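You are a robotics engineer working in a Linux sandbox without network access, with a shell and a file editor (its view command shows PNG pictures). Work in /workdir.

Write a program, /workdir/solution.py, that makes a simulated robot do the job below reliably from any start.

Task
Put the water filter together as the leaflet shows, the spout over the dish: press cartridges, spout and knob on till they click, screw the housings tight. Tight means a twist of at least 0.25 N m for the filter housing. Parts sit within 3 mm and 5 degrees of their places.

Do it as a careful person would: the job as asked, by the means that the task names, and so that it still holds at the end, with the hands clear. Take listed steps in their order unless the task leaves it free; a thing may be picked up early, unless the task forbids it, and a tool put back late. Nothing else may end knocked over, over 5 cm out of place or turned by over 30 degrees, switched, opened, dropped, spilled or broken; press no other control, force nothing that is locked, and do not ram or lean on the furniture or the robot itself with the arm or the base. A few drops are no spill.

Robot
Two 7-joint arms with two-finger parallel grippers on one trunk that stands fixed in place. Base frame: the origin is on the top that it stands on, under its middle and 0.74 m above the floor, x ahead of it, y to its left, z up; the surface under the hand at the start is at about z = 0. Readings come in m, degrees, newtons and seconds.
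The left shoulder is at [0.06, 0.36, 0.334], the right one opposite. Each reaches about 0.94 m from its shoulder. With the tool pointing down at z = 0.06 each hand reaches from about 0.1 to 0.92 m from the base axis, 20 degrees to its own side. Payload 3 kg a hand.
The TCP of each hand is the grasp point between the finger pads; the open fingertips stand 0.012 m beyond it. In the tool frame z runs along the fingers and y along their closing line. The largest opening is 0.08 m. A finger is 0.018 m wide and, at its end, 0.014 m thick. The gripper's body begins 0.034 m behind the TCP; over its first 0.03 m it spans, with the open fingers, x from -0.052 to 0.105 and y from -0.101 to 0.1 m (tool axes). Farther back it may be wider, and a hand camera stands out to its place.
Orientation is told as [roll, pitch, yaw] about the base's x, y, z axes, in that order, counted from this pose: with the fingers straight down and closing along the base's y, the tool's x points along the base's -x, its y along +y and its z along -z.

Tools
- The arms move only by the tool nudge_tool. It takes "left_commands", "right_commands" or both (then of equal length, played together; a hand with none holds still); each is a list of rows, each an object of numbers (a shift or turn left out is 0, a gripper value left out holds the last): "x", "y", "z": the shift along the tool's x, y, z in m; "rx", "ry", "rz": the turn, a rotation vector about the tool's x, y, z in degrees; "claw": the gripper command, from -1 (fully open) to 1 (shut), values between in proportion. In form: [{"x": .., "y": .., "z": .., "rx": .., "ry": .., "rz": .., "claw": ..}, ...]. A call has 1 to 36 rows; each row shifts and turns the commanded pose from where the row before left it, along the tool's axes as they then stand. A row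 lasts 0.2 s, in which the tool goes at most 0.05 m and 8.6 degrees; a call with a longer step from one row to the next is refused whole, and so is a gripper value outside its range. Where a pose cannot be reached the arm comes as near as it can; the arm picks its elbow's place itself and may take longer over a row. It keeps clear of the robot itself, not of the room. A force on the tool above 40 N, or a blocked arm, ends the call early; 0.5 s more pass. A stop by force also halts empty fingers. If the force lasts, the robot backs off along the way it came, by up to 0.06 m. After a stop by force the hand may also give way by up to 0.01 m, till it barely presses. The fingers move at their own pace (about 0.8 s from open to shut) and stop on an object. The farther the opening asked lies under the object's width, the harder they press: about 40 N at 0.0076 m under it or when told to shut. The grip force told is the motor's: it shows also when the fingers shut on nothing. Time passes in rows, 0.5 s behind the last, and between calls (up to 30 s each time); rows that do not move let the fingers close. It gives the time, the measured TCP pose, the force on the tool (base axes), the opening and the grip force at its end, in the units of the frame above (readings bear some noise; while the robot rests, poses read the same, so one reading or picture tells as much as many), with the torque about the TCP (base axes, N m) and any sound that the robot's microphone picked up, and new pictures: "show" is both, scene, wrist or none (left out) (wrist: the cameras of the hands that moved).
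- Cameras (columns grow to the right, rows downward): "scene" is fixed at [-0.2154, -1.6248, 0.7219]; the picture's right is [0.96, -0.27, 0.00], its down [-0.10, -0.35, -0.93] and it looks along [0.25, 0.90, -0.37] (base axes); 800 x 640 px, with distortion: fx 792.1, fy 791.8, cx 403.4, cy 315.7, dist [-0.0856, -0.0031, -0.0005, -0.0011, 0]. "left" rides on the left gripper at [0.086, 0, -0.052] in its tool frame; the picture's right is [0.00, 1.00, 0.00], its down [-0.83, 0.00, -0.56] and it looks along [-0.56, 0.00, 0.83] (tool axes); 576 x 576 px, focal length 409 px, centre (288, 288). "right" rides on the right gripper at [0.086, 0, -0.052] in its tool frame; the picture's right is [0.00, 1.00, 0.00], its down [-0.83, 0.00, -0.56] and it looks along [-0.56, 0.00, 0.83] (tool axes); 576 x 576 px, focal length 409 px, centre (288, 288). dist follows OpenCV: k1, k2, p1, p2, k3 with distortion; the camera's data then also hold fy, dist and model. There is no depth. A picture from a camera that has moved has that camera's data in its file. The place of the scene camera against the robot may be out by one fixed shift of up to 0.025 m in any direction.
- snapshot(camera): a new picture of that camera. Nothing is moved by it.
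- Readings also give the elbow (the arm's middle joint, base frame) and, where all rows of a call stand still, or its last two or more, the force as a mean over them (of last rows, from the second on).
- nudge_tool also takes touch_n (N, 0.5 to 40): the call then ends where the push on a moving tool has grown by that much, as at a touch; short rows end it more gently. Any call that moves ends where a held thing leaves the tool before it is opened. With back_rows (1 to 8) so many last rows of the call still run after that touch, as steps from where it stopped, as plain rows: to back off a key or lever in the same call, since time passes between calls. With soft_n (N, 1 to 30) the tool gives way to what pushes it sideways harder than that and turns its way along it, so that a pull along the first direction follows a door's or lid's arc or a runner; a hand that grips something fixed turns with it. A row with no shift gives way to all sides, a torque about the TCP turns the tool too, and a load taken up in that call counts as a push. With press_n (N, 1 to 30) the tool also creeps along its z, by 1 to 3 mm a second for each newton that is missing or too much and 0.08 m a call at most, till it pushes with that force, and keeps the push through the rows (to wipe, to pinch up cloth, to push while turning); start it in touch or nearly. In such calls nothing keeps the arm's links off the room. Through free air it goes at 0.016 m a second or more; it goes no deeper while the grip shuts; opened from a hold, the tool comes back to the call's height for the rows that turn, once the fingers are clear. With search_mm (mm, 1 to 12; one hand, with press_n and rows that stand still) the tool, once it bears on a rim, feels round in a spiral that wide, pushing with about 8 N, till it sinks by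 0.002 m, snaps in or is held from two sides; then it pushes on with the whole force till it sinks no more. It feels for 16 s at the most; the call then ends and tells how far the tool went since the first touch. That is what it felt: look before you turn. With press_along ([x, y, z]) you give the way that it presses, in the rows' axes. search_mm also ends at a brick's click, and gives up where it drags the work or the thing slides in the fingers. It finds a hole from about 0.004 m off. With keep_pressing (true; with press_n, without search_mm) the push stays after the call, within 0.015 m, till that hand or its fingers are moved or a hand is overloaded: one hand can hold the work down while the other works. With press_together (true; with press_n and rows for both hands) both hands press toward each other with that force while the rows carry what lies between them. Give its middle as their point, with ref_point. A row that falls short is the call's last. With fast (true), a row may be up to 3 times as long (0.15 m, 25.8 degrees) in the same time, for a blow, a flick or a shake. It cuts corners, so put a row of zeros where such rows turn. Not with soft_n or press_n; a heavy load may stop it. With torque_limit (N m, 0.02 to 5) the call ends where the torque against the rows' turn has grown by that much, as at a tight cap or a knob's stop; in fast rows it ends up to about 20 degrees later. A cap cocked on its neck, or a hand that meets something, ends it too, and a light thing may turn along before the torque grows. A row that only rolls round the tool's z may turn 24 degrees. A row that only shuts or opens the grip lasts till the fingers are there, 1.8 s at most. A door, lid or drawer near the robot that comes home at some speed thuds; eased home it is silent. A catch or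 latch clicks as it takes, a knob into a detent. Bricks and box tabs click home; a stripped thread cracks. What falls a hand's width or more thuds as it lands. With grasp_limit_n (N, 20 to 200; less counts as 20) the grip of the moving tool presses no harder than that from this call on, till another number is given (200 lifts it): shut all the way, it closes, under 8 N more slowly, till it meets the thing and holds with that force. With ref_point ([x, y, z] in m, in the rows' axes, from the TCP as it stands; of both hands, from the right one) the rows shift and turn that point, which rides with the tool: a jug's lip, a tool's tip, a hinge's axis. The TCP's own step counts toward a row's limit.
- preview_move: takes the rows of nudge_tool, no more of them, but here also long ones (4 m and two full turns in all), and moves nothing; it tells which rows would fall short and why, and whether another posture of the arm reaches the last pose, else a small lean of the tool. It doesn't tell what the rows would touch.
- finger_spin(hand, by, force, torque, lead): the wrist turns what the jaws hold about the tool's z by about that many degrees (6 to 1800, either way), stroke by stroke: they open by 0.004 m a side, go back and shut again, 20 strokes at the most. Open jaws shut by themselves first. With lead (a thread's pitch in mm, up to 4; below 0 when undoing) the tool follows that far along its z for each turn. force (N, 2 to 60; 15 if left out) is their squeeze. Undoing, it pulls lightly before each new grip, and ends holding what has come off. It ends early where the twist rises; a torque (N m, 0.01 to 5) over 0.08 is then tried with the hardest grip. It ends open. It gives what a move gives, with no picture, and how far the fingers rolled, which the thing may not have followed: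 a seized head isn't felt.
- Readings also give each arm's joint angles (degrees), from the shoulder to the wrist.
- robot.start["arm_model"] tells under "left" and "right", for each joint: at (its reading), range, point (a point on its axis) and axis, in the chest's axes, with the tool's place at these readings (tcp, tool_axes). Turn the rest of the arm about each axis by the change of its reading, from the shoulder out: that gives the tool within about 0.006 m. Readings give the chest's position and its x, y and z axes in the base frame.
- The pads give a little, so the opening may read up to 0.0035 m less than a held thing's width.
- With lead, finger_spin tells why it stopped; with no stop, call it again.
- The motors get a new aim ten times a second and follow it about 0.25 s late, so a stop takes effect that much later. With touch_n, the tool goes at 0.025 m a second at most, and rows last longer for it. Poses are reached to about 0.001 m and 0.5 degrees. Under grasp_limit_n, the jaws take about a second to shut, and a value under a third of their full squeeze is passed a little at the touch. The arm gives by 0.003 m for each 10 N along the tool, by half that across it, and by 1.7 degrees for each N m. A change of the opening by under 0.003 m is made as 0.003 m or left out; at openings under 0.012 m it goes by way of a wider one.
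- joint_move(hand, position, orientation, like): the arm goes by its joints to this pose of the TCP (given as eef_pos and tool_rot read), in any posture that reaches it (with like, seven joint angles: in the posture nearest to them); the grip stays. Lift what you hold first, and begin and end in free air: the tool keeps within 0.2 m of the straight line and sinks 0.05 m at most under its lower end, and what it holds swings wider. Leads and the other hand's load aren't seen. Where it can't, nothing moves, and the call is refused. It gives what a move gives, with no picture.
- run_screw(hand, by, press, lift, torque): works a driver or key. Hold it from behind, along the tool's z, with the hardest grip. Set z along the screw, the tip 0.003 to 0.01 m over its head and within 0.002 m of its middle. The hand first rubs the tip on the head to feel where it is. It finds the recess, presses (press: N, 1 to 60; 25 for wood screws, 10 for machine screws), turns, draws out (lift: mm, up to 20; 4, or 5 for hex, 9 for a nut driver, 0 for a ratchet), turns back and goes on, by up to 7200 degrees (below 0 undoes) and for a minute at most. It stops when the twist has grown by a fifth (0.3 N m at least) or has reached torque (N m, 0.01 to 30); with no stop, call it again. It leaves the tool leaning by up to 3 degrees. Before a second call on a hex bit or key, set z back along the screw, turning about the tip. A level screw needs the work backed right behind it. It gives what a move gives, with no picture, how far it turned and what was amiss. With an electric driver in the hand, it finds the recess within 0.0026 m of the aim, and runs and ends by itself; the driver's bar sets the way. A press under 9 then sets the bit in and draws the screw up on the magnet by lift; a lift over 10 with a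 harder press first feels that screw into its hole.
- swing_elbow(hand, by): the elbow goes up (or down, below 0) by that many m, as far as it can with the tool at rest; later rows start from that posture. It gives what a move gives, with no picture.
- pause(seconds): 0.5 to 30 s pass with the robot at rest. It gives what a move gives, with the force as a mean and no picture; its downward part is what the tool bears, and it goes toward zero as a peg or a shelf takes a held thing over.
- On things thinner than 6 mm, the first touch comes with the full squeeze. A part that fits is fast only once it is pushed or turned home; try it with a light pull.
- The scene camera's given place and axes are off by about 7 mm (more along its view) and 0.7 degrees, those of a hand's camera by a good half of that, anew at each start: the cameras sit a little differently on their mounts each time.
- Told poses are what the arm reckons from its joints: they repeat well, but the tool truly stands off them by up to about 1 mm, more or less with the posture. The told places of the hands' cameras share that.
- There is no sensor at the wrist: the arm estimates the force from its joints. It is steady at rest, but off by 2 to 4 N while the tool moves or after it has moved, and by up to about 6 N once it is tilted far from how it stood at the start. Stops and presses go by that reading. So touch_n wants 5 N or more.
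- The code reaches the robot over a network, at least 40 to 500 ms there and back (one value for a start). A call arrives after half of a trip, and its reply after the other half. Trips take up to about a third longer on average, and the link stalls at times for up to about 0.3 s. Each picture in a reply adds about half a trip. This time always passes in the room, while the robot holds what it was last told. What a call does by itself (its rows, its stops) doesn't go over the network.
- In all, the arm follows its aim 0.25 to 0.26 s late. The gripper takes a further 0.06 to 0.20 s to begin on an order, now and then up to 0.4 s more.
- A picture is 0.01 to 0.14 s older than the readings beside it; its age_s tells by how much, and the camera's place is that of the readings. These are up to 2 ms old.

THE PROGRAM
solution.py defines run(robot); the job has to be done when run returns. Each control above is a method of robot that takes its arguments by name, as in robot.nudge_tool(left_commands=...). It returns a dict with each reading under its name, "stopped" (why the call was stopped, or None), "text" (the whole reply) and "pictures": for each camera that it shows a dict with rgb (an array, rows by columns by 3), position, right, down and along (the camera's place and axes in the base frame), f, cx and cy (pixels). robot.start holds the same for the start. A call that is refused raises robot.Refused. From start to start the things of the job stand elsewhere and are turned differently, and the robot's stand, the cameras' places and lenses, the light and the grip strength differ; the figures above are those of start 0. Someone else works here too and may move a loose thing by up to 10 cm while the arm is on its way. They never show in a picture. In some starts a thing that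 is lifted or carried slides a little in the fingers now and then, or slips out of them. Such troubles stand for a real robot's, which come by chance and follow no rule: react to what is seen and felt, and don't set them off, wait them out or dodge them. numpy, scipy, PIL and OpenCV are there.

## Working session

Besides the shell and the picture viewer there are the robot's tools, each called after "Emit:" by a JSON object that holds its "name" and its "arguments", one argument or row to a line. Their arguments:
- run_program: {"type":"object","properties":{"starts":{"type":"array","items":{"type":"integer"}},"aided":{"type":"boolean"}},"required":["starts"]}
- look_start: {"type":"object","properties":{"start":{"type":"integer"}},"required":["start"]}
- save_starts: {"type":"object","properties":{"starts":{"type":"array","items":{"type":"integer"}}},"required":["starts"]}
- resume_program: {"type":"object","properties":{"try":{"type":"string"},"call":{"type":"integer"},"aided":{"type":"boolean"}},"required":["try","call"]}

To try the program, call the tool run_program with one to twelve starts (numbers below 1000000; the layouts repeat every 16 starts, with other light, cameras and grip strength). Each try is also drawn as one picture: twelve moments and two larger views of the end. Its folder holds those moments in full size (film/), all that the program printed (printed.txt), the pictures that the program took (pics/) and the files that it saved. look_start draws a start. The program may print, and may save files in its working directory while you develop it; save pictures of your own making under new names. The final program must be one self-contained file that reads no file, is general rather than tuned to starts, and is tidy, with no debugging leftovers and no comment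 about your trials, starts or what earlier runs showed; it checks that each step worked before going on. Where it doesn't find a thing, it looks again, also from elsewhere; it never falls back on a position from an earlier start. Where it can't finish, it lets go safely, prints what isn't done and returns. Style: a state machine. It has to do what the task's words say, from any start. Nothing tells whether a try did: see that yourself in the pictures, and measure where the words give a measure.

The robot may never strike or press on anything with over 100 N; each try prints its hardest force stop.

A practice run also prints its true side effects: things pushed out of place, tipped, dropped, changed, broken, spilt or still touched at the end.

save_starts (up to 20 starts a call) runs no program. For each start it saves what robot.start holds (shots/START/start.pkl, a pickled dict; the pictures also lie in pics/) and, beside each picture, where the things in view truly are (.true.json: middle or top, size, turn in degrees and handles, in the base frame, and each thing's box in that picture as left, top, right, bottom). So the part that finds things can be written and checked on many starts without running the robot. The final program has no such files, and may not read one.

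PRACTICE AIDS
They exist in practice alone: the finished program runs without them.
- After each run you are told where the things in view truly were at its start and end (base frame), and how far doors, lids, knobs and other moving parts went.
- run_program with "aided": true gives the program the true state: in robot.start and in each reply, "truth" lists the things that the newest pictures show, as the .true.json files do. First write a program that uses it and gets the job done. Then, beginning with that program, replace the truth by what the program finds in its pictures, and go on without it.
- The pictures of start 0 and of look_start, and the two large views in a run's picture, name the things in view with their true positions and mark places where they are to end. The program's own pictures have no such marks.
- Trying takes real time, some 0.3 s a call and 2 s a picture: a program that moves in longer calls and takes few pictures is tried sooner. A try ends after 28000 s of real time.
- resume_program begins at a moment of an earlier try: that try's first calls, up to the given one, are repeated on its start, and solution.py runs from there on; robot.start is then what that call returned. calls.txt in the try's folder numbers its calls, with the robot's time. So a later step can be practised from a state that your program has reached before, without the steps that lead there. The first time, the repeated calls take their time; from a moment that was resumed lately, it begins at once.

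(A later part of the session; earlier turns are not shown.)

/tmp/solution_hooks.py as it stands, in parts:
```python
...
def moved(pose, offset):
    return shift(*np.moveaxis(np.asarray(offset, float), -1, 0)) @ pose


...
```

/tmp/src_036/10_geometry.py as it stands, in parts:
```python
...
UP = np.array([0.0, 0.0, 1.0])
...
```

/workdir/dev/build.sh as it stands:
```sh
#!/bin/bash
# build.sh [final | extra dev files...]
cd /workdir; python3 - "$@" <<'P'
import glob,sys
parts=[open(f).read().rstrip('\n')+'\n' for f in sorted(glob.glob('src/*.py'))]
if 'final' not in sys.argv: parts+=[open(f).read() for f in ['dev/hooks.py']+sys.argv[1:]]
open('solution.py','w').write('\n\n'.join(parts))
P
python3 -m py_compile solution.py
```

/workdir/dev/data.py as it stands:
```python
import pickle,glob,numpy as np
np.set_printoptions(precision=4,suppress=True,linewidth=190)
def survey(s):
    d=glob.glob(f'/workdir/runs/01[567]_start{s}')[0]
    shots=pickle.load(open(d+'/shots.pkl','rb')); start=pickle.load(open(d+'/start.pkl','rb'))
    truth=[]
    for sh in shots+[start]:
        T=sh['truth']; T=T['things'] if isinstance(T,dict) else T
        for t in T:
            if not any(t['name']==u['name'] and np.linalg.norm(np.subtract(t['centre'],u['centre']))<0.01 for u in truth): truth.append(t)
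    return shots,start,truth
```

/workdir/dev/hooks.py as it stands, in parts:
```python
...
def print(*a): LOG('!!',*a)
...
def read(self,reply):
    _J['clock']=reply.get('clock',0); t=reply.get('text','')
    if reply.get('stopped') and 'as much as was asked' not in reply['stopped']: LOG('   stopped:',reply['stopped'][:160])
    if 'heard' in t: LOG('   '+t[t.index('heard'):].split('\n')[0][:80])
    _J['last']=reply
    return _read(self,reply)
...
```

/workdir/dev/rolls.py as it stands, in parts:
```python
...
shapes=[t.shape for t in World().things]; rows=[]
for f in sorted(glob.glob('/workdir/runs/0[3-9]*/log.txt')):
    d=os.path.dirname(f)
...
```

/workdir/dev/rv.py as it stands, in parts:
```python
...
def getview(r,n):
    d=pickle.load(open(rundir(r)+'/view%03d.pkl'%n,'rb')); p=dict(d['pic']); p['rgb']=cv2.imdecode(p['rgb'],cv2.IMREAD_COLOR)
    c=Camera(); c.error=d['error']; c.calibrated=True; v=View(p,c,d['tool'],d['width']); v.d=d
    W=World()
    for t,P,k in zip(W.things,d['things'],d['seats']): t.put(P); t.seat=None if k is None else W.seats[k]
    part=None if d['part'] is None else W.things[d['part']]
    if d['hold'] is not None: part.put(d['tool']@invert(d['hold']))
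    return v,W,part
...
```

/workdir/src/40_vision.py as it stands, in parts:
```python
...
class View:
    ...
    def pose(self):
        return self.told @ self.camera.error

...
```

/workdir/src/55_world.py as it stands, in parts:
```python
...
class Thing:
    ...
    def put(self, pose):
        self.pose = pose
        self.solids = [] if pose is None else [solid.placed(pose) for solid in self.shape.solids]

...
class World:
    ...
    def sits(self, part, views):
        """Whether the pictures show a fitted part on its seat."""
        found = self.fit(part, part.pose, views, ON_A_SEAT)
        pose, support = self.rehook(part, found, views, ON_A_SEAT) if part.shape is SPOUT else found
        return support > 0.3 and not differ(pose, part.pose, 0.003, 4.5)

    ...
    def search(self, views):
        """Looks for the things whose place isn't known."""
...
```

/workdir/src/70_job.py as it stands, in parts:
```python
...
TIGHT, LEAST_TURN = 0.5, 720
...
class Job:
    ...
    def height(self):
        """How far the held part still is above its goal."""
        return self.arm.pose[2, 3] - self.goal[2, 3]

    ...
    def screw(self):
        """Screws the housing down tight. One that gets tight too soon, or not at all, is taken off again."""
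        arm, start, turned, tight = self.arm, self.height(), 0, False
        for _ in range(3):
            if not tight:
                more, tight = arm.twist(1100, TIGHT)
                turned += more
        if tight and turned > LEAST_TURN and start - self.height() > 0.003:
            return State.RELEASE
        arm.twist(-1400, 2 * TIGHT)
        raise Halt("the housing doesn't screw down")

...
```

```bash
cd /workdir && cat dev/lib.py | cut -c1-220 | head -40; sed -n 1,30p dev/rv.py | cut -c1-240
```

```text
import sys,glob,os
sys.path.insert(0,'/workdir/dev')
from data import *
for f in sorted(glob.glob('/workdir/src/*.py')): exec(compile(open(f).read().replace('        part.put(found)\n','        self.debug=[(best,found)]; part.put(found)\n'),f,'exec'))
def tool_of(st,h): return make_pose(st[h+'_eef_pos'],Rotation.from_euler('xyz',st[h+'_tool_rot'],degrees=True).as_matrix())@TOOL_DOWN
def views_of(shots,cams=None):
    cams=cams or {'left':Camera(),'right':Camera()}; out=[]
    for sh in shots:
        h,p=next(iter(sh['pictures'].items())); v=View(p,cams[h],tool_of(sh['state'],h),sh['state'][h+'_width']); v.hand=h; out.append(v)
    return out,cams
def crop(v,c,half,scale,pts=(),cols=((0,0,255),(0,255,255),(0,255,0),(255,0,255))):
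    u=v.project(np.array([c],float))[0]; M=np.array([[-scale,0,(u[0]+half)*scale],[0,-scale,(u[1]+half)*scale]])
    im=cv2.warpAffine(v.rgb[...,::-1].copy(),M,(int(2*half*scale),)*2,flags=cv2.INTER_CUBIC)
    for P,col in zip(pts,cols):
        if len(P):
            for q in v.project(P)@M[:,:2].T+M[:,2]:
                if np.abs(q).max()<1e4: cv2.circle(im,tuple(np.round(q*16).astype(int)),10,col,-1,cv2.LINE_AA,4)
    return im
def tile(ims,cols,out='/workdir/v/a.png'):
    H=max(a.shape[0] for a in ims);W=max(a.shape[1] for a in ims); o=np.zeros((H*((len(ims)+cols-1)//cols),W*cols,3),np.uint8)
    for i,a in enumerate(ims):
        if a.ndim==2: a=cv2.cvtColor(np.clip(a*255,0,255).astype(np.uint8),cv2.COLOR_GRAY2BGR)
        o[i//cols*H:i//cols*H+a.shape[0],i%cols*W:i%cols*W+a.shape[1]]=a
    cv2.imwrite(out,o)
def calibrated(s):
    import pickle
    cal=pickle.load(open('/workdir/dev/cal.pkl','rb'))
    shots,start,truth=survey(s); views,cams=views_of(shots)
    for h in cams: cams[h].error=cal[s][1][h]; cams[h].calibrated=True
    return views,cal[s][0],truth,start,shots
def wire(v,solids,im=None,col=(0,255,255)):
    im=v.rgb[...,::-1].copy() if im is None else im
    for s in solids:
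        if (carry(invert(v.pose),s.corners)[:,2]>0.01).all():
            cv2.polylines(im,[cv2.convexHull(np.round(v.project(s.corners)).astype(np.int32))],True,col,1,cv2.LINE_AA)
    return im
import sys; sys.path.insert(0,'/workdir/dev')
from lib import *
import pickle
def rundir(r): return sorted(glob.glob(f'/workdir/runs/{r}*'),key=len)[0]
def getview(r,n):
    d=pickle.load(open(rundir(r)+'/view%03d.pkl'%n,'rb')); p=dict(d['pic']); p['rgb']=cv2.imdecode(p['rgb'],cv2.IMREAD_COLOR)
    c=Camera(); c.error=d['error']; c.calibrated=True; v=View(p,c,d['tool'],d['width']); v.d=d
    W=World()
    for t,P,k in zip(W.things,d['things'],d['seats']): t.put(P); t.seat=None if k is None else W.seats[k]
    part=None if d['part'] is None else W.things[d['part']]
    if d['hold'] is not None: part.put(d['tool']@invert(d['hold']))
    return v,W,part
def getplanner(r,n):
    v,W,part=getview(r,n)
    class R: start=pickle.load(open(rundir(r)+'/start.pkl','rb'))
    arms=[Arm(R,h) for h in('left','right')]
    for a,(p,q) in zip(arms,v.d['arms']): a.pose,a.posture=p,q
    return v,W,part,arms,Planner(W,arms)
def dots(v,shape,pose,solids,im,col=(0,255,255)):
    for q in visible_outline(v,shape,pose,solids)[1]: cv2.circle(im,tuple(np.round(q*16).astype(int)),12,col,-1,cv2.LINE_AA,4)
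if __name__=='__main__':
    ims=[]
    for a in sys.argv[2:]:
        r,n=a.split(':') if ':' in a else (sys.argv[1],a); v,W,part=getview(r,int(n)); im=v.rgb[...,::-1].copy()
        if part is not None and part.pose is not None: dots(v,part.shape,part.pose,W.solids(part),im)
        im=cv2.flip(im,-1) if 0 else im; cv2.putText(im,n+' '+v.d['state'],(5,20),0,0.7,(0,0,255),2); ims.append(im)
    tile(ims,3 if len(ims)!=4 else 2)
```

```bash
cd /workdir && cat > dev/high.py <<'P'
# does sits() notice a housing that stands too high?
import sys; sys.path.insert(0,'/workdir/dev')
from rv import *
import re
tot={k:[0,0] for k in (0,4,6,8,10)}
for d in sorted(glob.glob('/workdir/runs/0[56]*'))[::int(sys.argv[1])]:
    if not os.path.exists(d+'/log.txt') or not os.path.exists(d+'/view050.pkl'): continue
    for n in re.findall(r'v(\d+) seatfit check housi',open(d+'/log.txt').read()):
        v,W,part=getview(os.path.basename(d),int(n)); P=part.pose.copy()
        for k in tot:
            part.put(moved(P,-k*0.001*UP)); tot[k][0]+=W.sits(part,[v]); tot[k][1]+=1
print(tot)
P
time OMP_NUM_THREADS=1 python3 dev/high.py 1
```

```text
{0: [173, 175], 4: [16, 175], 6: [1, 175], 8: [np.int64(15), 175], 10: [39, 175]}
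real	0m12.018s
user	0m11.754s
sys	0m0.156s
```

```bash
cd /workdir && python3 - <<'P'
import glob,re,collections
n=0;odd=[]
for f in sorted(glob.glob('runs/0[3-7]*/log.txt')):
    seq=[];prev=''
    for l in open(f).read().split('\n')+['']:
        if 'screwed' in l:
            m=re.search(r"screwed \((-?\d+), [\d.]+\) (?:\(-?[\d.]+, )?(True|False)\)? h (-?[\d.]+).*rolled: (-?[\d.]+)",l)
            seq.append((int(m[1]),m[2][0],float(m[3]),float(m[4])))
        elif 'stopped' in l: pass
        else:
            if seq:
                n+=1
                if len(seq)>1 or not 820<seq[0][3]<1000: odd.append((f[5:-8],prev.strip()[:28],seq))
            seq=[];prev=l
print(n)
for o in odd: print(*o)
P
```

```text
484
030_start13 feel off (0.2 0.0 9.8) [(1100, 'F', 5.8, 31.0), (700, 'F', 2.1, 700.0), (-1400, 'F', 14.0, -880.0)]
030_start36 feel off (-0.3 0.3 9.9) [(1100, 'F', 1.3, 950.0), (700, 'T', 0.9, 1.0)]
031_start41 feel off (-0.7 -1.3 10.6) [(1100, 'F', 2.4, 955.0), (1100, 'T', 3.2, 222.0)]
034_start117 feel off (-0.2 -0.2 10.0) [(1100, 'T', 3.7, 950.0), (-1400, 'F', 10.8, -920.0)]
035_start81 feel off (0.2 -0.6 9.4) [(1100, 'F', -0.5, 955.0), (1100, 'T', 0.3, 191.0)]
035_start88 feel off (-1.3 -0.4 9.2) [(1100, 'F', -0.4, 800.0), (1100, 'T', -1.2, 87.0)]
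035_start89 feel off (-0.5 -0.3 9.6) [(1100, 'F', 0.7, 806.0), (1100, 'T', 0.1, 95.0)]
036_start102 feel off (-0.4 0.4 10.0) [(1100, 'F', 0.4, 918.0), (1100, 'T', -0.1, 1.0)]
036_start109 feel off (0.5 0.0 10.4) [(1100, 'F', 4.2, 1060.0), (1100, 'T', 5.0, 272.0)]
041_start149 feel off (-0.9 -0.3 8.8) [(1100, 'F', 27.4, 140.0), (1100, 'F', 27.4, 0.0), (1100, 'F', 27.4, 0.0), (-1400, 'F', 27.4, 0.0)]
041_start150 feel off (-0.2 -0.2 9.8) [(1100, 'F', -0.8, 971.0), (1100, 'T', -0.7, 320.0)]
042_start152 feel off (-0.4 -0.5 9.9) [(1100, 'F', -0.6, 918.0), (1100, 'T', -0.7, 1.0)]
042_start154 feel off (-0.8 -0.3 10.0) [(1100, 'F', 9.0, 41.0), (1100, 'T', 2.7, 857.0)]
043_start164 feel off (0.4 -0.1 8.9) [(1100, 'F', 1.7, 1040.0), (1100, 'T', 0.9, 1.0)]
044_start170 feel off (-0.1 0.2 10.3) [(1100, 'T', 7.9, 872.0), (-1400, 'F', 14.8, -940.0)]
044_start171 feel off (-0.5 0.0 9.9) [(1100, 'F', -0.3, 969.0), (1100, 'T', -0.5, 1.0)]
050_start221 feel off (0.5 -1.2 9.7) [(1100, 'F', 1.1, 949.0), (1100, 'T', 1.1, 1.0)]
051_start219 feel off (-0.5 -0.1 9.4) [(1100, 'F', -1.0, 969.0), (1100, 'T', -1.2, 1.0)]
051_start235 feel off (-0.2 -0.6 10.2) [(1100, 'F', 2.6, 966.0), (1100, 'T', 2.4, 11.0)]
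059_start237 feel off (0.7 -0.6 9.0) [(1100, 'F', 2.0, 1040.0), (1100, 'T', 2.0, 1.0)]
059_start239 feel off (0.0 0.1 10.1) [(1100, 'F', 7.2, 1070.0), (1100, 'T', 8.4, 175.0), (-1400, 'F', 16.1, -880.0)]
059_start239 width 0.0545 [(1100, 'T', -7.2, 808.0)]
059_start246 feel off (-0.3 0.8 9.6) [(1100, 'F', 0.7, 949.0), (1100, 'T', 0.5, 128.0)]
060_start245 feel off (-1.1 -0.2 9.8) [(1100, 'F', 2.7, 1030.0), (1100, 'T', 2.9, 1.0)]
065_start271 feel off (0.3 0.3 10.1) [(1100, 'F', 5.1, 1070.0), (1100, 'T', 4.9, 1.0)]
065_start282 feel off (-1.1 -0.1 10.1) [(1100, 'F', 4.1, 990.0), (1100, 'T', 4.5, 1.0)]
```

```bash
cd /workdir && python3 - <<'P'
p='src/70_job.py'; s=open(p).read()
a='''        arm, start, turned, tight = self.arm, self.height(), 0, False
'''
b='''        arm, turned, tight = self.arm, 0, False
'''
assert s.count(a)==1; s=s.replace(a,b)
a='''        if tight and turned > LEAST_TURN and start - self.height() > 0.003:
'''
b='''        if tight and turned > LEAST_TURN:
'''
assert s.count(a)==1; s=s.replace(a,b)
open(p,'w').write(s)
P
bash dev/build.sh final && diff solution.py keep/solution_072.py; cp solution.py keep/solution_074.py; cp -r src keep/src_074
```

```text
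2612c2612
<         arm, turned, tight = self.arm, 0, False
---
>         arm, start, turned, tight = self.arm, self.height(), 0, False
2617c2617
<         if tight and turned > LEAST_TURN:
---
>         if tight and turned > LEAST_TURN and start - self.height() > 0.003:
```

Emit:
{"name": "run_program", "arguments": {
  "starts": [319,320,321,322,323,324,325,326,327,328,329,330]
}}

```text
start 319: the program ran to its end; ended at 1521 s after 598 calls; force stops 0; side effects: none; picture: runs/074_start319/film.png
truly, at the start (base frame, m): seal ring middle [0.3, -0.075, 0.004], turned -16.0 degrees; seal ring middle [0.217, 0.167, 0.004], turned 130.0 degrees; seal ring middle [0.238, -0.329, 0.004], turned -137.0 degrees; drip dish middle [0.33, -0.47, 0.01], turned 25.0 degrees; sediment cartridge middle [0.299, 0.055, 0.017], turned -76.0 degrees; filter housing middle [0.304, 0.282, 0.028], turned -177.0 degrees; carbon cartridge middle [0.545, 0.37, 0.017], turned -66.0 degrees; mineral cartridge middle [0.162, 0.028, 0.017], turned -88.0 degrees; filter housing middle [0.428, 0.283, 0.028], turned 120.0 degrees; spout middle [0.313, -0.147, 0.015], turned -95.0 degrees; tap knob middle [0.504, -0.132, 0.013], turned 19.0 degrees; leaflet middle [0.655, -0.027, 0.133], turned -87.0 degrees; spout rest middle [0.4, -0.35, 0.014], turned -90.0 degrees
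truly, at the end (base frame, m): seal ring middle [0.418, -0.015, 0.034], turned -19.0 degrees; seal ring middle [0.417, 0.069, 0.034], turned 132.0 degrees; seal ring middle [0.418, -0.099, 0.034], turned -140.0 degrees; drip dish middle [0.33, -0.47, 0.01], turned 25.0 degrees; sediment cartridge middle [0.419, 0.07, 0.073], turned 25.0 degrees; filter housing middle [0.302, 0.323, 0.028], turned 93.0 degrees; carbon cartridge middle [0.418, -0.014, 0.073], turned 31.0 degrees; filter housing middle [0.057, 0.2, 0.028], turned 134.0 degrees; filter housing middle [0.21, 0.071, 0.028], turned -135.0 degrees; spout middle [0.632, -0.439, 0.009], turned -75.0 degrees; tap knob middle [0.53, -0.35, 0.013], turned 19.0 degrees
Setback: the green cartridge doesn't stay on its seat
Setback: the black cartridge isn't where it was
Setback: there is no way to the green cartridge
Setback: there is no way to the green cartridge
Setback: there is no way to the green cartridge
Setback: there is no way to the green cartridge
Not done: a green cartridge isn't fitted.
Not done: a housing isn't fitted.
Not done: a housing isn't fitted.
Not done: a housing isn't fitted.
Not done: a dish isn't fitted.
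Not done: a spout isn't fitted.
Not done: a knob isn't fitted.

start 320: the program ran to its end; ended at 1494 s after 618 calls; force stops 0; side effects: none; picture: runs/074_start320/film.png
truly, at the start (base frame, m): seal ring middle [0.104, -0.149, 0.004], turned -34.0 degrees; seal ring middle [0.192, -0.5, 0.004], turned -36.0 degrees; seal ring middle [0.212, -0.297, 0.004], turned -8.0 degrees; drip dish middle [0.302, -0.499, 0.01], turned -41.0 degrees; sediment cartridge middle [0.461, 0.128, 0.017], turned -101.0 degrees; filter housing middle [0.082, 0.22, 0.028], turned -9.0 degrees; carbon cartridge middle [0.325, 0.126, 0.017], turned 12.0 degrees; filter housing middle [0.142, 0.055, 0.028], turned -158.0 degrees; mineral cartridge middle [0.327, 0.322, 0.017], turned 171.0 degrees; filter housing middle [0.504, 0.273, 0.028], turned -45.0 degrees; spout middle [0.419, -0.09, 0.075], turned -102.0 degrees; tap knob middle [0.267, -0.135, 0.013], turned 117.0 degrees; leaflet middle [0.619, -0.11, 0.133], turned -90.0 degrees; spout rest middle [0.35, -0.4, 0.014], turned -90.0 degrees
truly, at the end (base frame, m): seal ring middle [0.367, -0.065, 0.034], turned 60.0 degrees; seal ring middle [0.368, 0.02, 0.034], turned -33.0 degrees; seal ring middle [0.368, -0.15, 0.034], turned 28.0 degrees; drip dish middle [0.34, -0.221, 0.032], turned -85.0 degrees; filter housing middle [0.368, -0.15, 0.087], turned -171.0 degrees; filter housing middle [0.368, 0.02, 0.087], turned -106.0 degrees; filter housing middle [0.368, -0.065, 0.087], turned 104.0 degrees; spout middle [0.371, -0.222, 0.105], turned -90.0 degrees; tap knob middle [0.38, -0.278, 0.043], turned -106.0 degrees
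Setback: the seal ring isn't in the fingers

start 321: the program ran to its end; ended at 1722 s after 744 calls; force stops 0; side effects: none; picture: runs/074_start321/film.png
truly, at the start (base frame, m): seal ring middle [0.292, 0.124, 0.004], turned 83.0 degrees; sediment cartridge middle [0.362, 0.441, 0.017], turned -44.0 degrees; filter housing middle [0.54, 0.433, 0.028], turned 37.0 degrees; carbon cartridge middle [0.532, 0.186, 0.017], turned 49.0 degrees; filter housing middle [0.231, 0.337, 0.028], turned -122.0 degrees; mineral cartridge middle [0.513, 0.118, 0.017], turned -173.0 degrees; filter housing middle [0.407, 0.317, 0.028], turned 147.0 degrees; spout middle [0.441, -0.259, 0.016], turned 103.0 degrees; tap knob middle [0.274, 0.018, 0.013], turned 118.0 degrees; leaflet middle [0.669, 0.04, 0.133], turned -90.0 degrees
truly, at the end (base frame, m): seal ring middle [0.418, 0.084, 0.034], turned 84.0 degrees; seal ring middle [0.418, 0.171, 0.034], turned 0.0 degrees; seal ring middle [0.419, 0.0, 0.034], turned -25.0 degrees; drip dish middle [0.389, -0.071, 0.032], turned -75.0 degrees; filter housing middle [0.418, 0.0, 0.087], turned -109.0 degrees; filter housing middle [0.418, 0.085, 0.087], turned -150.0 degrees; filter housing middle [0.418, 0.17, 0.087], turned 173.0 degrees; spout middle [0.421, -0.072, 0.105], turned -89.0 degrees; tap knob middle [0.43, -0.128, 0.043], turned 14.0 degrees
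Setback: stopped in row 5 (left hand): the held thing left the tool; the commanded pose is now the measured one
Setback: stopped in row 5 (left hand): the held thing left the tool; the commanded pose is now the measured one
Setback: stopped in row 25 (left hand): the held thing left the tool; the commanded pose is now the measured one
Setback: the housing isn't where it was
Setback: stopped in row 9 (left hand): the held thing left the tool; the commanded pose is now the measured one
Setback: the place isn't free

start 322: the program ran to its end; ended at 1678 s after 715 calls; force stops 0; side effects: none; picture: runs/074_start322/film.png
truly, at the start (base frame, m): seal ring middle [0.295, 0.059, 0.004], turned -179.0 degrees; seal ring middle [0.207, 0.16, 0.004], turned -176.0 degrees; seal ring middle [0.285, -0.042, 0.004], turned 69.0 degrees; drip dish middle [0.227, -0.223, 0.01], turned 39.0 degrees; sediment cartridge middle [0.393, 0.419, 0.017], turned -68.0 degrees; filter housing middle [0.344, 0.264, 0.028], turned 43.0 degrees; carbon cartridge middle [0.492, 0.195, 0.017], turned 86.0 degrees; filter housing middle [0.192, 0.27, 0.028], turned 107.0 degrees; mineral cartridge middle [0.499, 0.04, 0.017], turned 158.0 degrees; filter housing middle [0.596, 0.344, 0.028], turned 89.0 degrees; spout middle [0.36, -0.396, 0.009], turned 144.0 degrees; tap knob middle [0.594, -0.237, 0.013], turned -81.0 degrees; leaflet middle [0.659, 0.042, 0.133], turned -88.0 degrees; spout rest middle [0.406, -0.293, 0.014], turned -91.0 degrees
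truly, at the end (base frame, m): seal ring middle [0.418, 0.084, 0.034], turned -180.0 degrees; seal ring middle [0.418, 0.17, 0.034], turned -177.0 degrees; seal ring middle [0.418, -0.001, 0.034], turned 68.0 degrees; drip dish middle [0.389, -0.073, 0.032], turned 56.0 degrees; filter housing middle [0.418, 0.0, 0.087], turned -121.0 degrees; filter housing middle [0.418, 0.085, 0.087], turned -123.0 degrees; filter housing middle [0.418, 0.17, 0.087], turned -169.0 degrees; spout middle [0.421, -0.072, 0.105], turned -90.0 degrees; tap knob middle [0.43, -0.128, 0.043], turned -21.0 degrees
Setback: the black cartridge isn't where it was
Setback: the black cartridge isn't in the fingers
Setback: stopped in row 6 (left hand): the held thing left the tool; the commanded pose is now the measured one

start 323: the program ran to its end; ended at 1947 s after 891 calls; force stops 1, the hardest at 40 N; side effects: none; picture: runs/074_start323/film.png
truly, at the start (base frame, m): seal ring middle [0.505, -0.182, 0.004], turned 110.0 degrees; seal ring middle [0.128, 0.105, 0.004], turned -111.0 degrees; seal ring middle [0.181, -0.096, 0.004], turned -127.0 degrees; drip dish middle [0.297, -0.396, 0.01], turned -145.0 degrees; sediment cartridge middle [0.161, -0.001, 0.017], turned -155.0 degrees; filter housing middle [0.34, 0.287, 0.028], turned 91.0 degrees; carbon cartridge middle [0.299, 0.125, 0.017], turned -32.0 degrees; filter housing middle [0.439, 0.203, 0.028], turned -131.0 degrees; mineral cartridge middle [0.31, -0.03, 0.017], turned -127.0 degrees; filter housing middle [0.217, 0.305, 0.028], turned 61.0 degrees; spout middle [0.301, -0.184, 0.009], turned 98.0 degrees; tap knob middle [0.103, -0.225, 0.013], turned -44.0 degrees; spout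 rest middle [0.4, -0.35, 0.014], turned -90.0 degrees; leaflet middle [0.674, -0.083, 0.133], turned -91.0 degrees
truly, at the end (base frame, m): seal ring middle [0.417, -0.015, 0.034], turned 140.0 degrees; seal ring middle [0.418, 0.07, 0.034], turned -113.0 degrees; seal ring middle [0.417, -0.1, 0.034], turned -127.0 degrees; drip dish middle [0.297, -0.396, 0.01], turned -145.0 degrees; filter housing middle [0.418, -0.015, 0.087], turned -147.0 degrees; filter housing middle [0.418, 0.07, 0.087], turned 161.0 degrees; mineral cartridge middle [0.419, -0.1, 0.073], turned -86.0 degrees; filter housing middle [0.752, 0.811, 0.031], turned 107.0 degrees; spout middle [0.301, -0.184, 0.009], turned 98.0 degrees; tap knob middle [0.103, -0.225, 0.013], turned -44.0 degrees
Setback: stopped in row 17 (left hand): the held thing left the tool; the commanded pose is now the measured one
Setback: the seal ring isn't held as planned
Setback: stopped in row 29 (left hand): the held thing left the tool; the commanded pose is now the measured one
Setback: the way is out of reach
Setback: the green cartridge isn't where it was
Setback: stopped in row 7 (left hand): the held thing left the tool; the commanded pose is now the measured one
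Setback: stopped in row 5 (left hand): the held thing left the tool; the commanded pose is now the measured one
Setback: stopped in row 9 (left hand): the held thing left the tool; the commanded pose is now the measured one
Setback: stopped in row 14 (right hand): the held thing left the tool; the commanded pose is now the measured one
Setback: no housing is found
Setback: no housing is found
Setback: no housing is found
Setback: no housing is found
Not done: a housing isn't fitted.
Not done: a dish isn't fitted.
Not done: a spout isn't fitted.
Not done: a knob isn't fitted.

start 324: the program ran to its end; ended at 1918 s after 734 calls; force stops 0; side effects: none; picture: runs/074_start324/film.png
truly, at the start (base frame, m): seal ring middle [0.455, 0.068, 0.004], turned 106.0 degrees; seal ring middle [0.185, 0.001, 0.004], turned -14.0 degrees; seal ring middle [0.076, -0.098, 0.004], turned -83.0 degrees; drip dish middle [0.197, -0.262, 0.01], turned -144.0 degrees; sediment cartridge middle [0.055, 0.145, 0.017], turned 159.0 degrees; filter housing middle [0.509, 0.282, 0.028], turned -11.0 degrees; carbon cartridge middle [0.368, 0.273, 0.017], turned 86.0 degrees; filter housing middle [0.242, 0.378, 0.028], turned -42.0 degrees; mineral cartridge middle [0.215, 0.109, 0.017], turned -16.0 degrees; filter housing middle [0.254, 0.257, 0.028], turned 151.0 degrees; spout middle [0.071, -0.201, 0.009], turned -19.0 degrees; tap knob middle [0.259, -0.062, 0.013], turned 118.0 degrees; leaflet middle [0.621, -0.026, 0.133], turned -88.0 degrees; spout rest middle [0.35, -0.3, 0.014], turned -90.0 degrees
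truly, at the end (base frame, m): seal ring middle [0.368, 0.036, 0.034], turned 109.0 degrees; seal ring middle [0.368, -0.049, 0.034], turned -17.0 degrees; seal ring middle [0.368, 0.12, 0.034], turned -81.0 degrees; drip dish middle [0.339, -0.123, 0.032], turned 90.0 degrees; filter housing middle [0.368, 0.12, 0.087], turned 51.0 degrees; filter housing middle [0.368, -0.05, 0.087], turned 151.0 degrees; filter housing middle [0.368, 0.035, 0.087], turned -121.0 degrees; spout middle [0.371, -0.122, 0.105], turned -91.0 degrees; tap knob middle [0.38, -0.178, 0.043], turned -91.0 degrees
Setback: stopped in row 33 (left hand): the held thing left the tool; the commanded pose is now the measured one
Setback: stopped in row 8 (left hand): the held thing left the tool; the commanded pose is now the measured one
Setback: stopped in row 22 (right hand): the held thing left the tool; the commanded pose is now the measured one

start 325: the program ran to its end; ended at 1784 s after 757 calls; force stops 0; side effects: none; picture: runs/074_start325/film.png
truly, at the start (base frame, m): seal ring middle [0.498, 0.157, 0.004], turned -51.0 degrees; seal ring middle [0.294, 0.161, 0.004], turned -117.0 degrees; seal ring middle [0.175, 0.141, 0.004], turned -146.0 degrees; sediment cartridge middle [0.28, 0.314, 0.017], turned -104.0 degrees; filter housing middle [0.599, 0.479, 0.028], turned -50.0 degrees; carbon cartridge middle [0.375, 0.545, 0.017], turned -100.0 degrees; filter housing middle [0.214, 0.435, 0.028], turned 31.0 degrees; mineral cartridge middle [0.19, 0.315, 0.017], turned -125.0 degrees; filter housing middle [0.489, 0.37, 0.028], turned 6.0 degrees; spout middle [0.231, -0.092, 0.009], turned -104.0 degrees; tap knob middle [0.523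, 0.042, 0.013], turned 17.0 degrees; leaflet middle [0.669, 0.14, 0.133], turned -90.0 degrees; spout rest middle [0.4, -0.15, 0.014], turned -90.0 degrees
truly, at the end (base frame, m): seal ring middle [0.418, 0.186, 0.034], turned -49.0 degrees; seal ring middle [0.419, 0.1, 0.034], turned -116.0 degrees; seal ring middle [0.418, 0.27, 0.034], turned -147.0 degrees; drip dish middle [0.389, 0.028, 0.032], turned -84.0 degrees; filter housing middle [0.418, 0.185, 0.087], turned -137.0 degrees; filter housing middle [0.418, 0.1, 0.087], turned -60.0 degrees; filter housing middle [0.418, 0.27, 0.087], turned 132.0 degrees; spout middle [0.421, 0.028, 0.105], turned -91.0 degrees; tap knob middle [0.43, -0.028, 0.043], turned -35.0 degrees
Setback: stopped in row 5 (left hand): the held thing left the tool; the commanded pose is now the measured one
Setback: stopped in row 28 (left hand): the held thing left the tool; the commanded pose is now the measured one
Setback: stopped in row 7 (left hand): the held thing left the tool; the commanded pose is now the measured one
Setback: stopped in row 16 (left hand): the held thing left the tool; the commanded pose is now the measured one
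Setback: the knob has slid in the fingers

start 326: the program ran to its end; ended at 2122 s after 962 calls; force stops 1, the hardest at 43 N; side effects: none; picture: runs/074_start326/film.png
truly, at the start (base frame, m): seal ring middle [0.323, -0.049, 0.004], turned 76.0 degrees; seal ring middle [0.514, 0.056, 0.004], turned -74.0 degrees; seal ring middle [0.313, -0.148, 0.004], turned -108.0 degrees; drip dish middle [0.208, -0.142, 0.01], turned 104.0 degrees; sediment cartridge middle [0.282, 0.064, 0.017], turned 86.0 degrees; carbon cartridge middle [0.307, 0.316, 0.017], turned -10.0 degrees; mineral cartridge middle [0.365, 0.202, 0.017], turned 17.0 degrees; filter housing middle [0.514, 0.202, 0.028], turned -5.0 degrees; spout middle [0.52, -0.15, 0.009], turned 99.0 degrees; tap knob middle [0.333, -0.26, 0.013], turned 35.0 degrees; leaflet middle [0.669, -0.06, 0.133], turned -90.0 degrees; spout rest middle [0.4, -0.35, 0.014], turned -90.0 degrees
truly, at the end (base frame, m): seal ring middle [0.419, -0.015, 0.034], turned 72.0 degrees; seal ring middle [0.417, 0.07, 0.034], turned -71.0 degrees; seal ring middle [0.417, -0.1, 0.034], turned -112.0 degrees; drip dish middle [0.389, -0.172, 0.032], turned 60.0 degrees; filter housing middle [0.418, -0.1, 0.087], turned 143.0 degrees; filter housing middle [0.418, -0.015, 0.087], turned 171.0 degrees; filter housing middle [0.418, 0.07, 0.087], turned 130.0 degrees; spout middle [0.421, -0.172, 0.105], turned -90.0 degrees; tap knob middle [0.43, -0.228, 0.043], turned 165.0 degrees
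Setback: stopped in row 3 (left hand): the held thing left the tool; the commanded pose is now the measured one
Setback: stopped in row 5 (right hand): the held thing left the tool; the commanded pose is now the measured one
Setback: the way is out of reach
Setback: stopped in row 15 (right hand): the held thing left the tool; the commanded pose is now the measured one
Setback: stopped in row 6 (left hand): the held thing left the tool; the commanded pose is now the measured one
Setback: stopped in row 4 (left hand): the held thing left the tool; the commanded pose is now the measured one
Setback: stopped in row 10 (left hand): the held thing left the tool; the commanded pose is now the measured one
Setback: stopped in row 5 (right hand): the held thing left the tool; the commanded pose is now the measured one
Setback: stopped in row 5 (left hand): the held thing left the tool; the commanded pose is now the measured one

start 327: the program ran to its end; ended at 1590 s after 690 calls; force stops 0; side effects: none; picture: runs/074_start327/film.png
truly, at the start (base frame, m): seal ring middle [0.508, -0.092, 0.004], turned 140.0 degrees; seal ring middle [0.257, -0.168, 0.004], turned -98.0 degrees; drip dish middle [0.27, -0.415, 0.01], turned -18.0 degrees; sediment cartridge middle [0.34, 0.233, 0.017], turned -30.0 degrees; filter housing middle [0.309, 0.042, 0.028], turned -111.0 degrees; carbon cartridge middle [0.408, 0.355, 0.017], turned -97.0 degrees; filter housing middle [0.279, 0.385, 0.028], turned -48.0 degrees; mineral cartridge middle [0.194, 0.213, 0.017], turned -155.0 degrees; filter housing middle [0.466, 0.188, 0.028], turned 145.0 degrees; spout middle [0.464, -0.286, 0.014], turned 108.0 degrees; tap knob middle [0.33, -0.118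, 0.013], turned -88.0 degrees; leaflet middle [0.677, 0.007, 0.133], turned -90.0 degrees; spout rest middle [0.4, -0.35, 0.014], turned -90.0 degrees
truly, at the end (base frame, m): seal ring middle [0.418, -0.099, 0.034], turned 149.0 degrees; seal ring middle [0.418, -0.014, 0.034], turned -101.0 degrees; seal ring middle [0.418, 0.07, 0.034], turned 81.0 degrees; drip dish middle [0.39, -0.172, 0.032], turned -64.0 degrees; filter housing middle [0.418, -0.015, 0.087], turned 158.0 degrees; filter housing middle [0.418, -0.1, 0.087], turned -142.0 degrees; filter housing middle [0.418, 0.07, 0.087], turned -113.0 degrees; spout middle [0.421, -0.172, 0.105], turned -89.0 degrees; tap knob middle [0.43, -0.228, 0.043], turned 33.0 degrees
Setback: stopped in row 7 (left hand): the held thing left the tool; the commanded pose is now the measured one
Setback: stopped in row 35 (right hand): the held thing left the tool; the commanded pose is now the measured one
Setback: stopped in row 8 (left hand): the held thing left the tool; the commanded pose is now the measured one
Setback: stopped in row 5 (right hand): the held thing left the tool; the commanded pose is now the measured one

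start 328: the program ran to its end; ended at 1872 s after 753 calls; force stops 2, the hardest at 40 N; side effects: none; picture: runs/074_start328/film.png
truly, at the start (base frame, m): seal ring middle [0.5, -0.196, 0.004], turned 17.0 degrees; seal ring middle [0.232, -0.12, 0.004], turned 38.0 degrees; seal ring middle [0.204, -0.015, 0.004], turned 6.0 degrees; drip dish middle [0.109, -0.245, 0.01], turned -4.0 degrees; sediment cartridge middle [0.494, -0.039, 0.017], turned 100.0 degrees; filter housing middle [0.272, 0.125, 0.028], turned 32.0 degrees; carbon cartridge middle [0.484, 0.073, 0.017], turned 11.0 degrees; filter housing middle [0.439, 0.143, 0.028], turned 10.0 degrees; mineral cartridge middle [0.119, 0.143, 0.017], turned 24.0 degrees; filter housing middle [0.409, 0.256, 0.028], turned -81.0 degrees; spout middle [0.392, -0.521, 0.009], turned -150.0 degrees; tap knob middle [0.318, 0.003, 0.013], turned -37.0 degrees; leaflet middle [0.666, -0.103, 0.133], turned -89.0 degrees; spout rest middle [0.324, -0.426, 0.014], turned -114.0 degrees
truly, at the end (base frame, m): seal ring middle [0.417, -0.15, 0.034], turned 17.0 degrees; seal ring middle [0.417, -0.065, 0.034], turned 42.0 degrees; seal ring middle [0.418, 0.021, 0.034], turned 8.0 degrees; drip dish middle [0.389, -0.221, 0.032], turned -136.0 degrees; filter housing middle [0.418, 0.02, 0.087], turned 175.0 degrees; filter housing middle [0.418, -0.15, 0.087], turned -122.0 degrees; filter housing middle [0.418, -0.065, 0.087], turned 178.0 degrees; spout middle [0.421, -0.222, 0.105], turned -90.0 degrees; tap knob middle [0.43, -0.278, 0.043], turned 39.0 degrees; tea basket middle [0.3, 0.8, 0.031], turned -90.0 degrees
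Setback: stopped in row 5 (left hand): the held thing left the tool; the commanded pose is now the measured one
Setback: the way is out of reach
Setback: the dish has slid in the fingers
Setback: the place isn't free
Setback: stopped in row 35 (right hand): the held thing left the tool; the commanded pose is now the measured one

start 329: the program ran to its end; ended at 1737 s after 665 calls; force stops 4, the hardest at 43 N; side effects: none; picture: runs/074_start329/film.png
truly, at the start (base frame, m): seal ring middle [0.5, 0.154, 0.004], turned 32.0 degrees; seal ring middle [0.249, 0.15, 0.004], turned 155.0 degrees; seal ring middle [0.498, -0.078, 0.004], turned 168.0 degrees; sediment cartridge middle [0.282, 0.008, 0.017], turned -120.0 degrees; filter housing middle [0.36, 0.161, 0.028], turned -171.0 degrees; carbon cartridge middle [0.326, 0.351, 0.017], turned -114.0 degrees; filter housing middle [0.498, 0.305, 0.028], turned 169.0 degrees; mineral cartridge middle [0.167, 0.103, 0.017], turned 147.0 degrees; filter housing middle [0.189, 0.255, 0.028], turned -108.0 degrees; spout middle [0.512, -0.007, 0.014], turned 77.0 degrees; tap knob middle [0.44, -0.448, 0.013], turned 105.0 degrees; leaflet middle [0.669, -0.06, 0.133], turned -90.0 degrees; spout rest middle [0.4, -0.35, 0.014], turned -90.0 degrees
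truly, at the end (base frame, m): seal ring middle [0.417, 0.07, 0.034], turned 31.0 degrees; seal ring middle [0.418, -0.014, 0.034], turned 155.0 degrees; seal ring middle [0.418, -0.099, 0.034], turned -163.0 degrees; drip dish middle [0.389, -0.172, 0.032], turned -20.0 degrees; filter housing middle [0.418, 0.07, 0.087], turned -138.0 degrees; filter housing middle [0.418, -0.015, 0.087], turned -117.0 degrees; filter housing middle [0.418, -0.1, 0.087], turned 142.0 degrees; spout middle [0.421, -0.172, 0.105], turned -90.0 degrees; tap knob middle [0.43, -0.228, 0.043], turned -135.0 degrees
Setback: the spout isn't in the fingers
Setback: stopped in row 18 (right hand): the held thing left the tool; the commanded pose is now the measured one
Setback: it found no way there; nothing moved
Setback: it found no way there; nothing moved
Setback: it found no way there; nothing moved
Setback: the dish isn't in the fingers

start 330: the program ran to its end; ended at 1612 s after 659 calls; force stops 0; side effects: none; picture: runs/074_start330/film.png
truly, at the start (base frame, m): seal ring middle [0.198, 0.112, 0.004], turned -96.0 degrees; seal ring middle [0.128, -0.118, 0.004], turned -31.0 degrees; seal ring middle [0.202, 0.021, 0.004], turned 180.0 degrees; drip dish middle [0.496, -0.134, 0.01], turned 124.0 degrees; sediment cartridge middle [0.201, 0.349, 0.017], turned -107.0 degrees; filter housing middle [0.256, 0.212, 0.028], turned 7.0 degrees; carbon cartridge middle [0.337, 0.308, 0.017], turned -100.0 degrees; filter housing middle [0.517, 0.233, 0.028], turned 94.0 degrees; mineral cartridge middle [0.303, 0.064, 0.017], turned -55.0 degrees; filter housing middle [0.097, 0.181, 0.028], turned 5.0 degrees; spout middle [0.219, -0.106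, 0.009], turned 49.0 degrees; tap knob middle [0.508, 0.025, 0.013], turned 164.0 degrees; leaflet middle [0.669, -0.005, 0.133], turned -91.0 degrees; spout rest middle [0.4, -0.25, 0.014], turned -90.0 degrees
truly, at the end (base frame, m): seal ring middle [0.419, 0.085, 0.034], turned -94.0 degrees; seal ring middle [0.418, 0.17, 0.034], turned -19.0 degrees; seal ring middle [0.419, 0.0, 0.034], turned -180.0 degrees; drip dish middle [0.39, -0.072, 0.032], turned 155.0 degrees; filter housing middle [0.418, 0.0, 0.087], turned 82.0 degrees; filter housing middle [0.418, 0.17, 0.087], turned 134.0 degrees; filter housing middle [0.418, 0.085, 0.087], turned -170.0 degrees; spout middle [0.421, -0.072, 0.105], turned -90.0 degrees; tap knob middle [0.43, -0.128, 0.043], turned -61.0 degrees
Setback: the white cartridge isn't where it was
```

View /workdir/runs/074_start319/film.png

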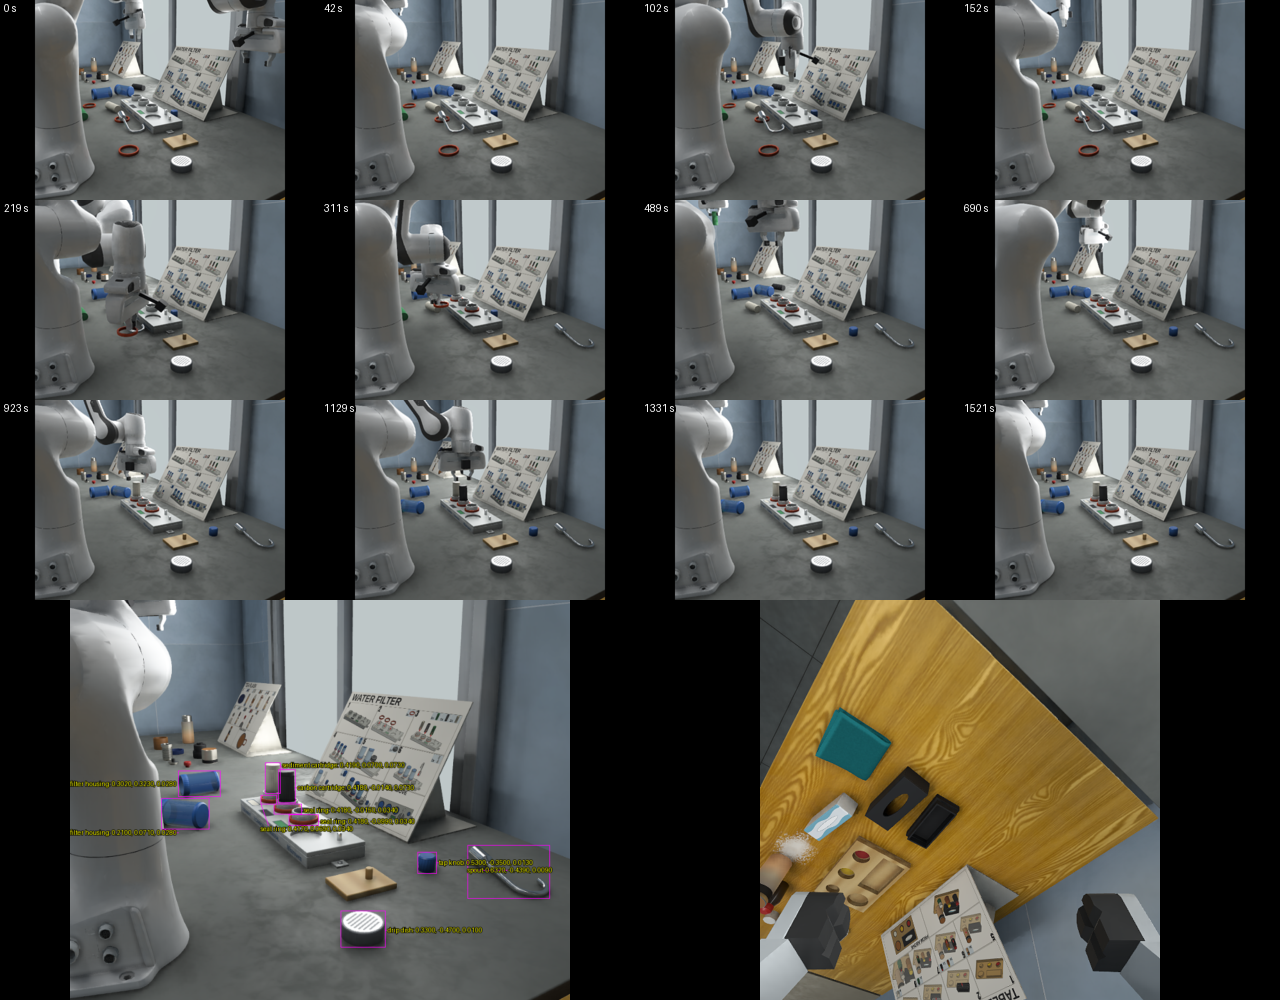

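```bash
cd /workdir; cat dev/seq.py | cut -c1-200; ls runs/074_start319/pics | grep png | wc -l; ls runs/074_start319/pics | head -5; grep -n snapshot runs/074_start319/calls.txt | awk '{printf "%s@%s ",$1,$2} END{print ""}' | sed 's/[0-9]*://g'
```

```text
# contact sheet of wrist pictures of a run: seq.py run first last [step] [size]
import sys,glob,os,cv2,numpy as np
r=sys.argv[1]; a,b=int(sys.argv[2]),int(sys.argv[3]); st=int(sys.argv[4]) if len(sys.argv)>4 else 1; S=int(sys.argv[5]) if len(sys.argv)>5 else 200
P=sorted(glob.glob(f'/workdir/runs/{r}/pics/*.png'),key=lambda f:int(os.path.basename(f).split('_')[0]))[3:]
print(len(P)); ims=[]
for i in list(range(len(P)))[a:b:st]:
    im=cv2.resize(cv2.imread(P[i]),(S,S),interpolation=cv2.INTER_AREA); cv2.putText(im,f'{i} '+os.path.basename(P[i])[:5],(3,16),0,0.55,(0,0,255),2); ims.append(im)
n=1200//S
while len(ims)%n: ims.append(np.zeros_like(ims[0]))
cv2.imwrite('/workdir/v/a.png',np.vstack([np.hstack(ims[i:i+n]) for i in range(0,len(ims),n)]))
149
000_left.json
000_left.png
000_right.json
000_right.png
000_scene.json
9@18.2 11@20.9 13@22.8 15@25.5 17@27.6 19@30.8 21@33.7 26@45.1 28@47.8 30@49.7 32@52.4 34@54.6 36@57.8 38@60.7 41@95.6 44@102.2 47@107.7 54@128.6 57@135.3 60@140.8 69@168.0 76@179.2 82@188.4 95@211.6 103@232.4 109@241.8 122@264.5 130@282.4 137@295.5 142@303.5 149@314.0 155@323.5 160@328.4 167@339.8 174@351.9 182@369.7 190@386.2 197@398.4 202@405.2 209@418.0 220@442.1 223@444.8 226@451.6 229@454.0 232@460.8 235@466.3 241@484.6 246@499.3 248@502.9 250@505.4 252@508.1 254@510.0 256@512.8 258@514.9 260@518.2 262@521.1 267@533.1 269@536.6 271@539.1 273@542.0 275@543.9 277@546.6 279@548.7 281@551.9 283@554.8 294@604.1 301@613.4 305@622.8 308@628.3 317@641.3 320@654.7 329@667.6 332@673.1 338@690.4 343@725.0 350@735.9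 357@748.0 366@798.7 374@815.3 381@827.3 386@863.3 393@876.3 403@891.6 408@929.5 415@943.8 422@956.0 427@991.9 434@1005.5 441@1017.8 446@1054.6 453@1069.4 463@1099.0 473@1173.9 475@1177.4 477@1180.0 479@1182.7 481@1184.6 483@1187.3 485@1189.4 487@1192.8 489@1195.7 494@1207.3 496@1210.8 498@1213.3 500@1216.0 502@1218.0 504@1220.7 506@1222.8 508@1225.9 510@1228.8 516@1301.2 518@1304.7 520@1307.2 522@1310.0 524@1311.9 526@1314.6 528@1316.7 530@1320.0 532@1322.9 538@1335.3 540@1338.8 542@1341.4 544@1344.1 546@1346.0 548@1348.7 550@1350.8 552@1353.9 554@1356.8 559@1428.2 561@1431.7 563@1434.2 565@1437.0 567@1438.9 569@1441.6 571@1443.7 573@1446.8 575@1449.7 580@1461.5 582@1465.0 584@1467.5 586@1470.2 588@1472.1 590@1474.8 592@1477.0 594@1480.1 596@1483.0 
```

```bash
cd /workdir && python3 dev/seq.py 074_start319 38 56 1 200; sed -n 203,248p runs/074_start319/calls.txt | tr '\n' ';'
```

```text
146
203 406.5 s nudge_tool;204 409.4 s nudge_tool;205 410.8 s nudge_tool;206 412.8 s nudge_tool;207 412.9 s preview_move;208 417.9 s nudge_tool;209 418.0 s snapshot;210 419.2 s nudge_tool;211 420.9 s nudge_tool;212 422.5 s nudge_tool;213 432.2 s nudge_tool;214 434.4 s nudge_tool;215 435.2 s nudge_tool;216 437.4 s nudge_tool;217 438.1 s nudge_tool;218 440.2 s nudge_tool;219 442.0 s nudge_tool;220 442.1 s snapshot;221 442.4 s preview_move;222 444.8 s nudge_tool;223 444.8 s snapshot;224 445.1 s preview_move;225 451.5 s nudge_tool;226 451.6 s snapshot;227 451.9 s preview_move;228 453.9 s nudge_tool;229 454.0 s snapshot;230 454.3 s preview_move;231 460.7 s nudge_tool;232 460.8 s snapshot;233 461.0 s preview_move;234 466.2 s nudge_tool;235 466.3 s snapshot;236 466.6 s preview_move;237 474.4 s nudge_tool;238 477.8 s nudge_tool;239 477.9 s preview_move;240 484.5 s nudge_tool;241 484.6 s snapshot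;242 488.7 s preview_move;243 495.3 s nudge_tool;244 496.7 s nudge_tool;245 499.2 s nudge_tool;246 499.3 s snapshot;247 502.8 s nudge_tool;248 502.9 s snapshot;
```

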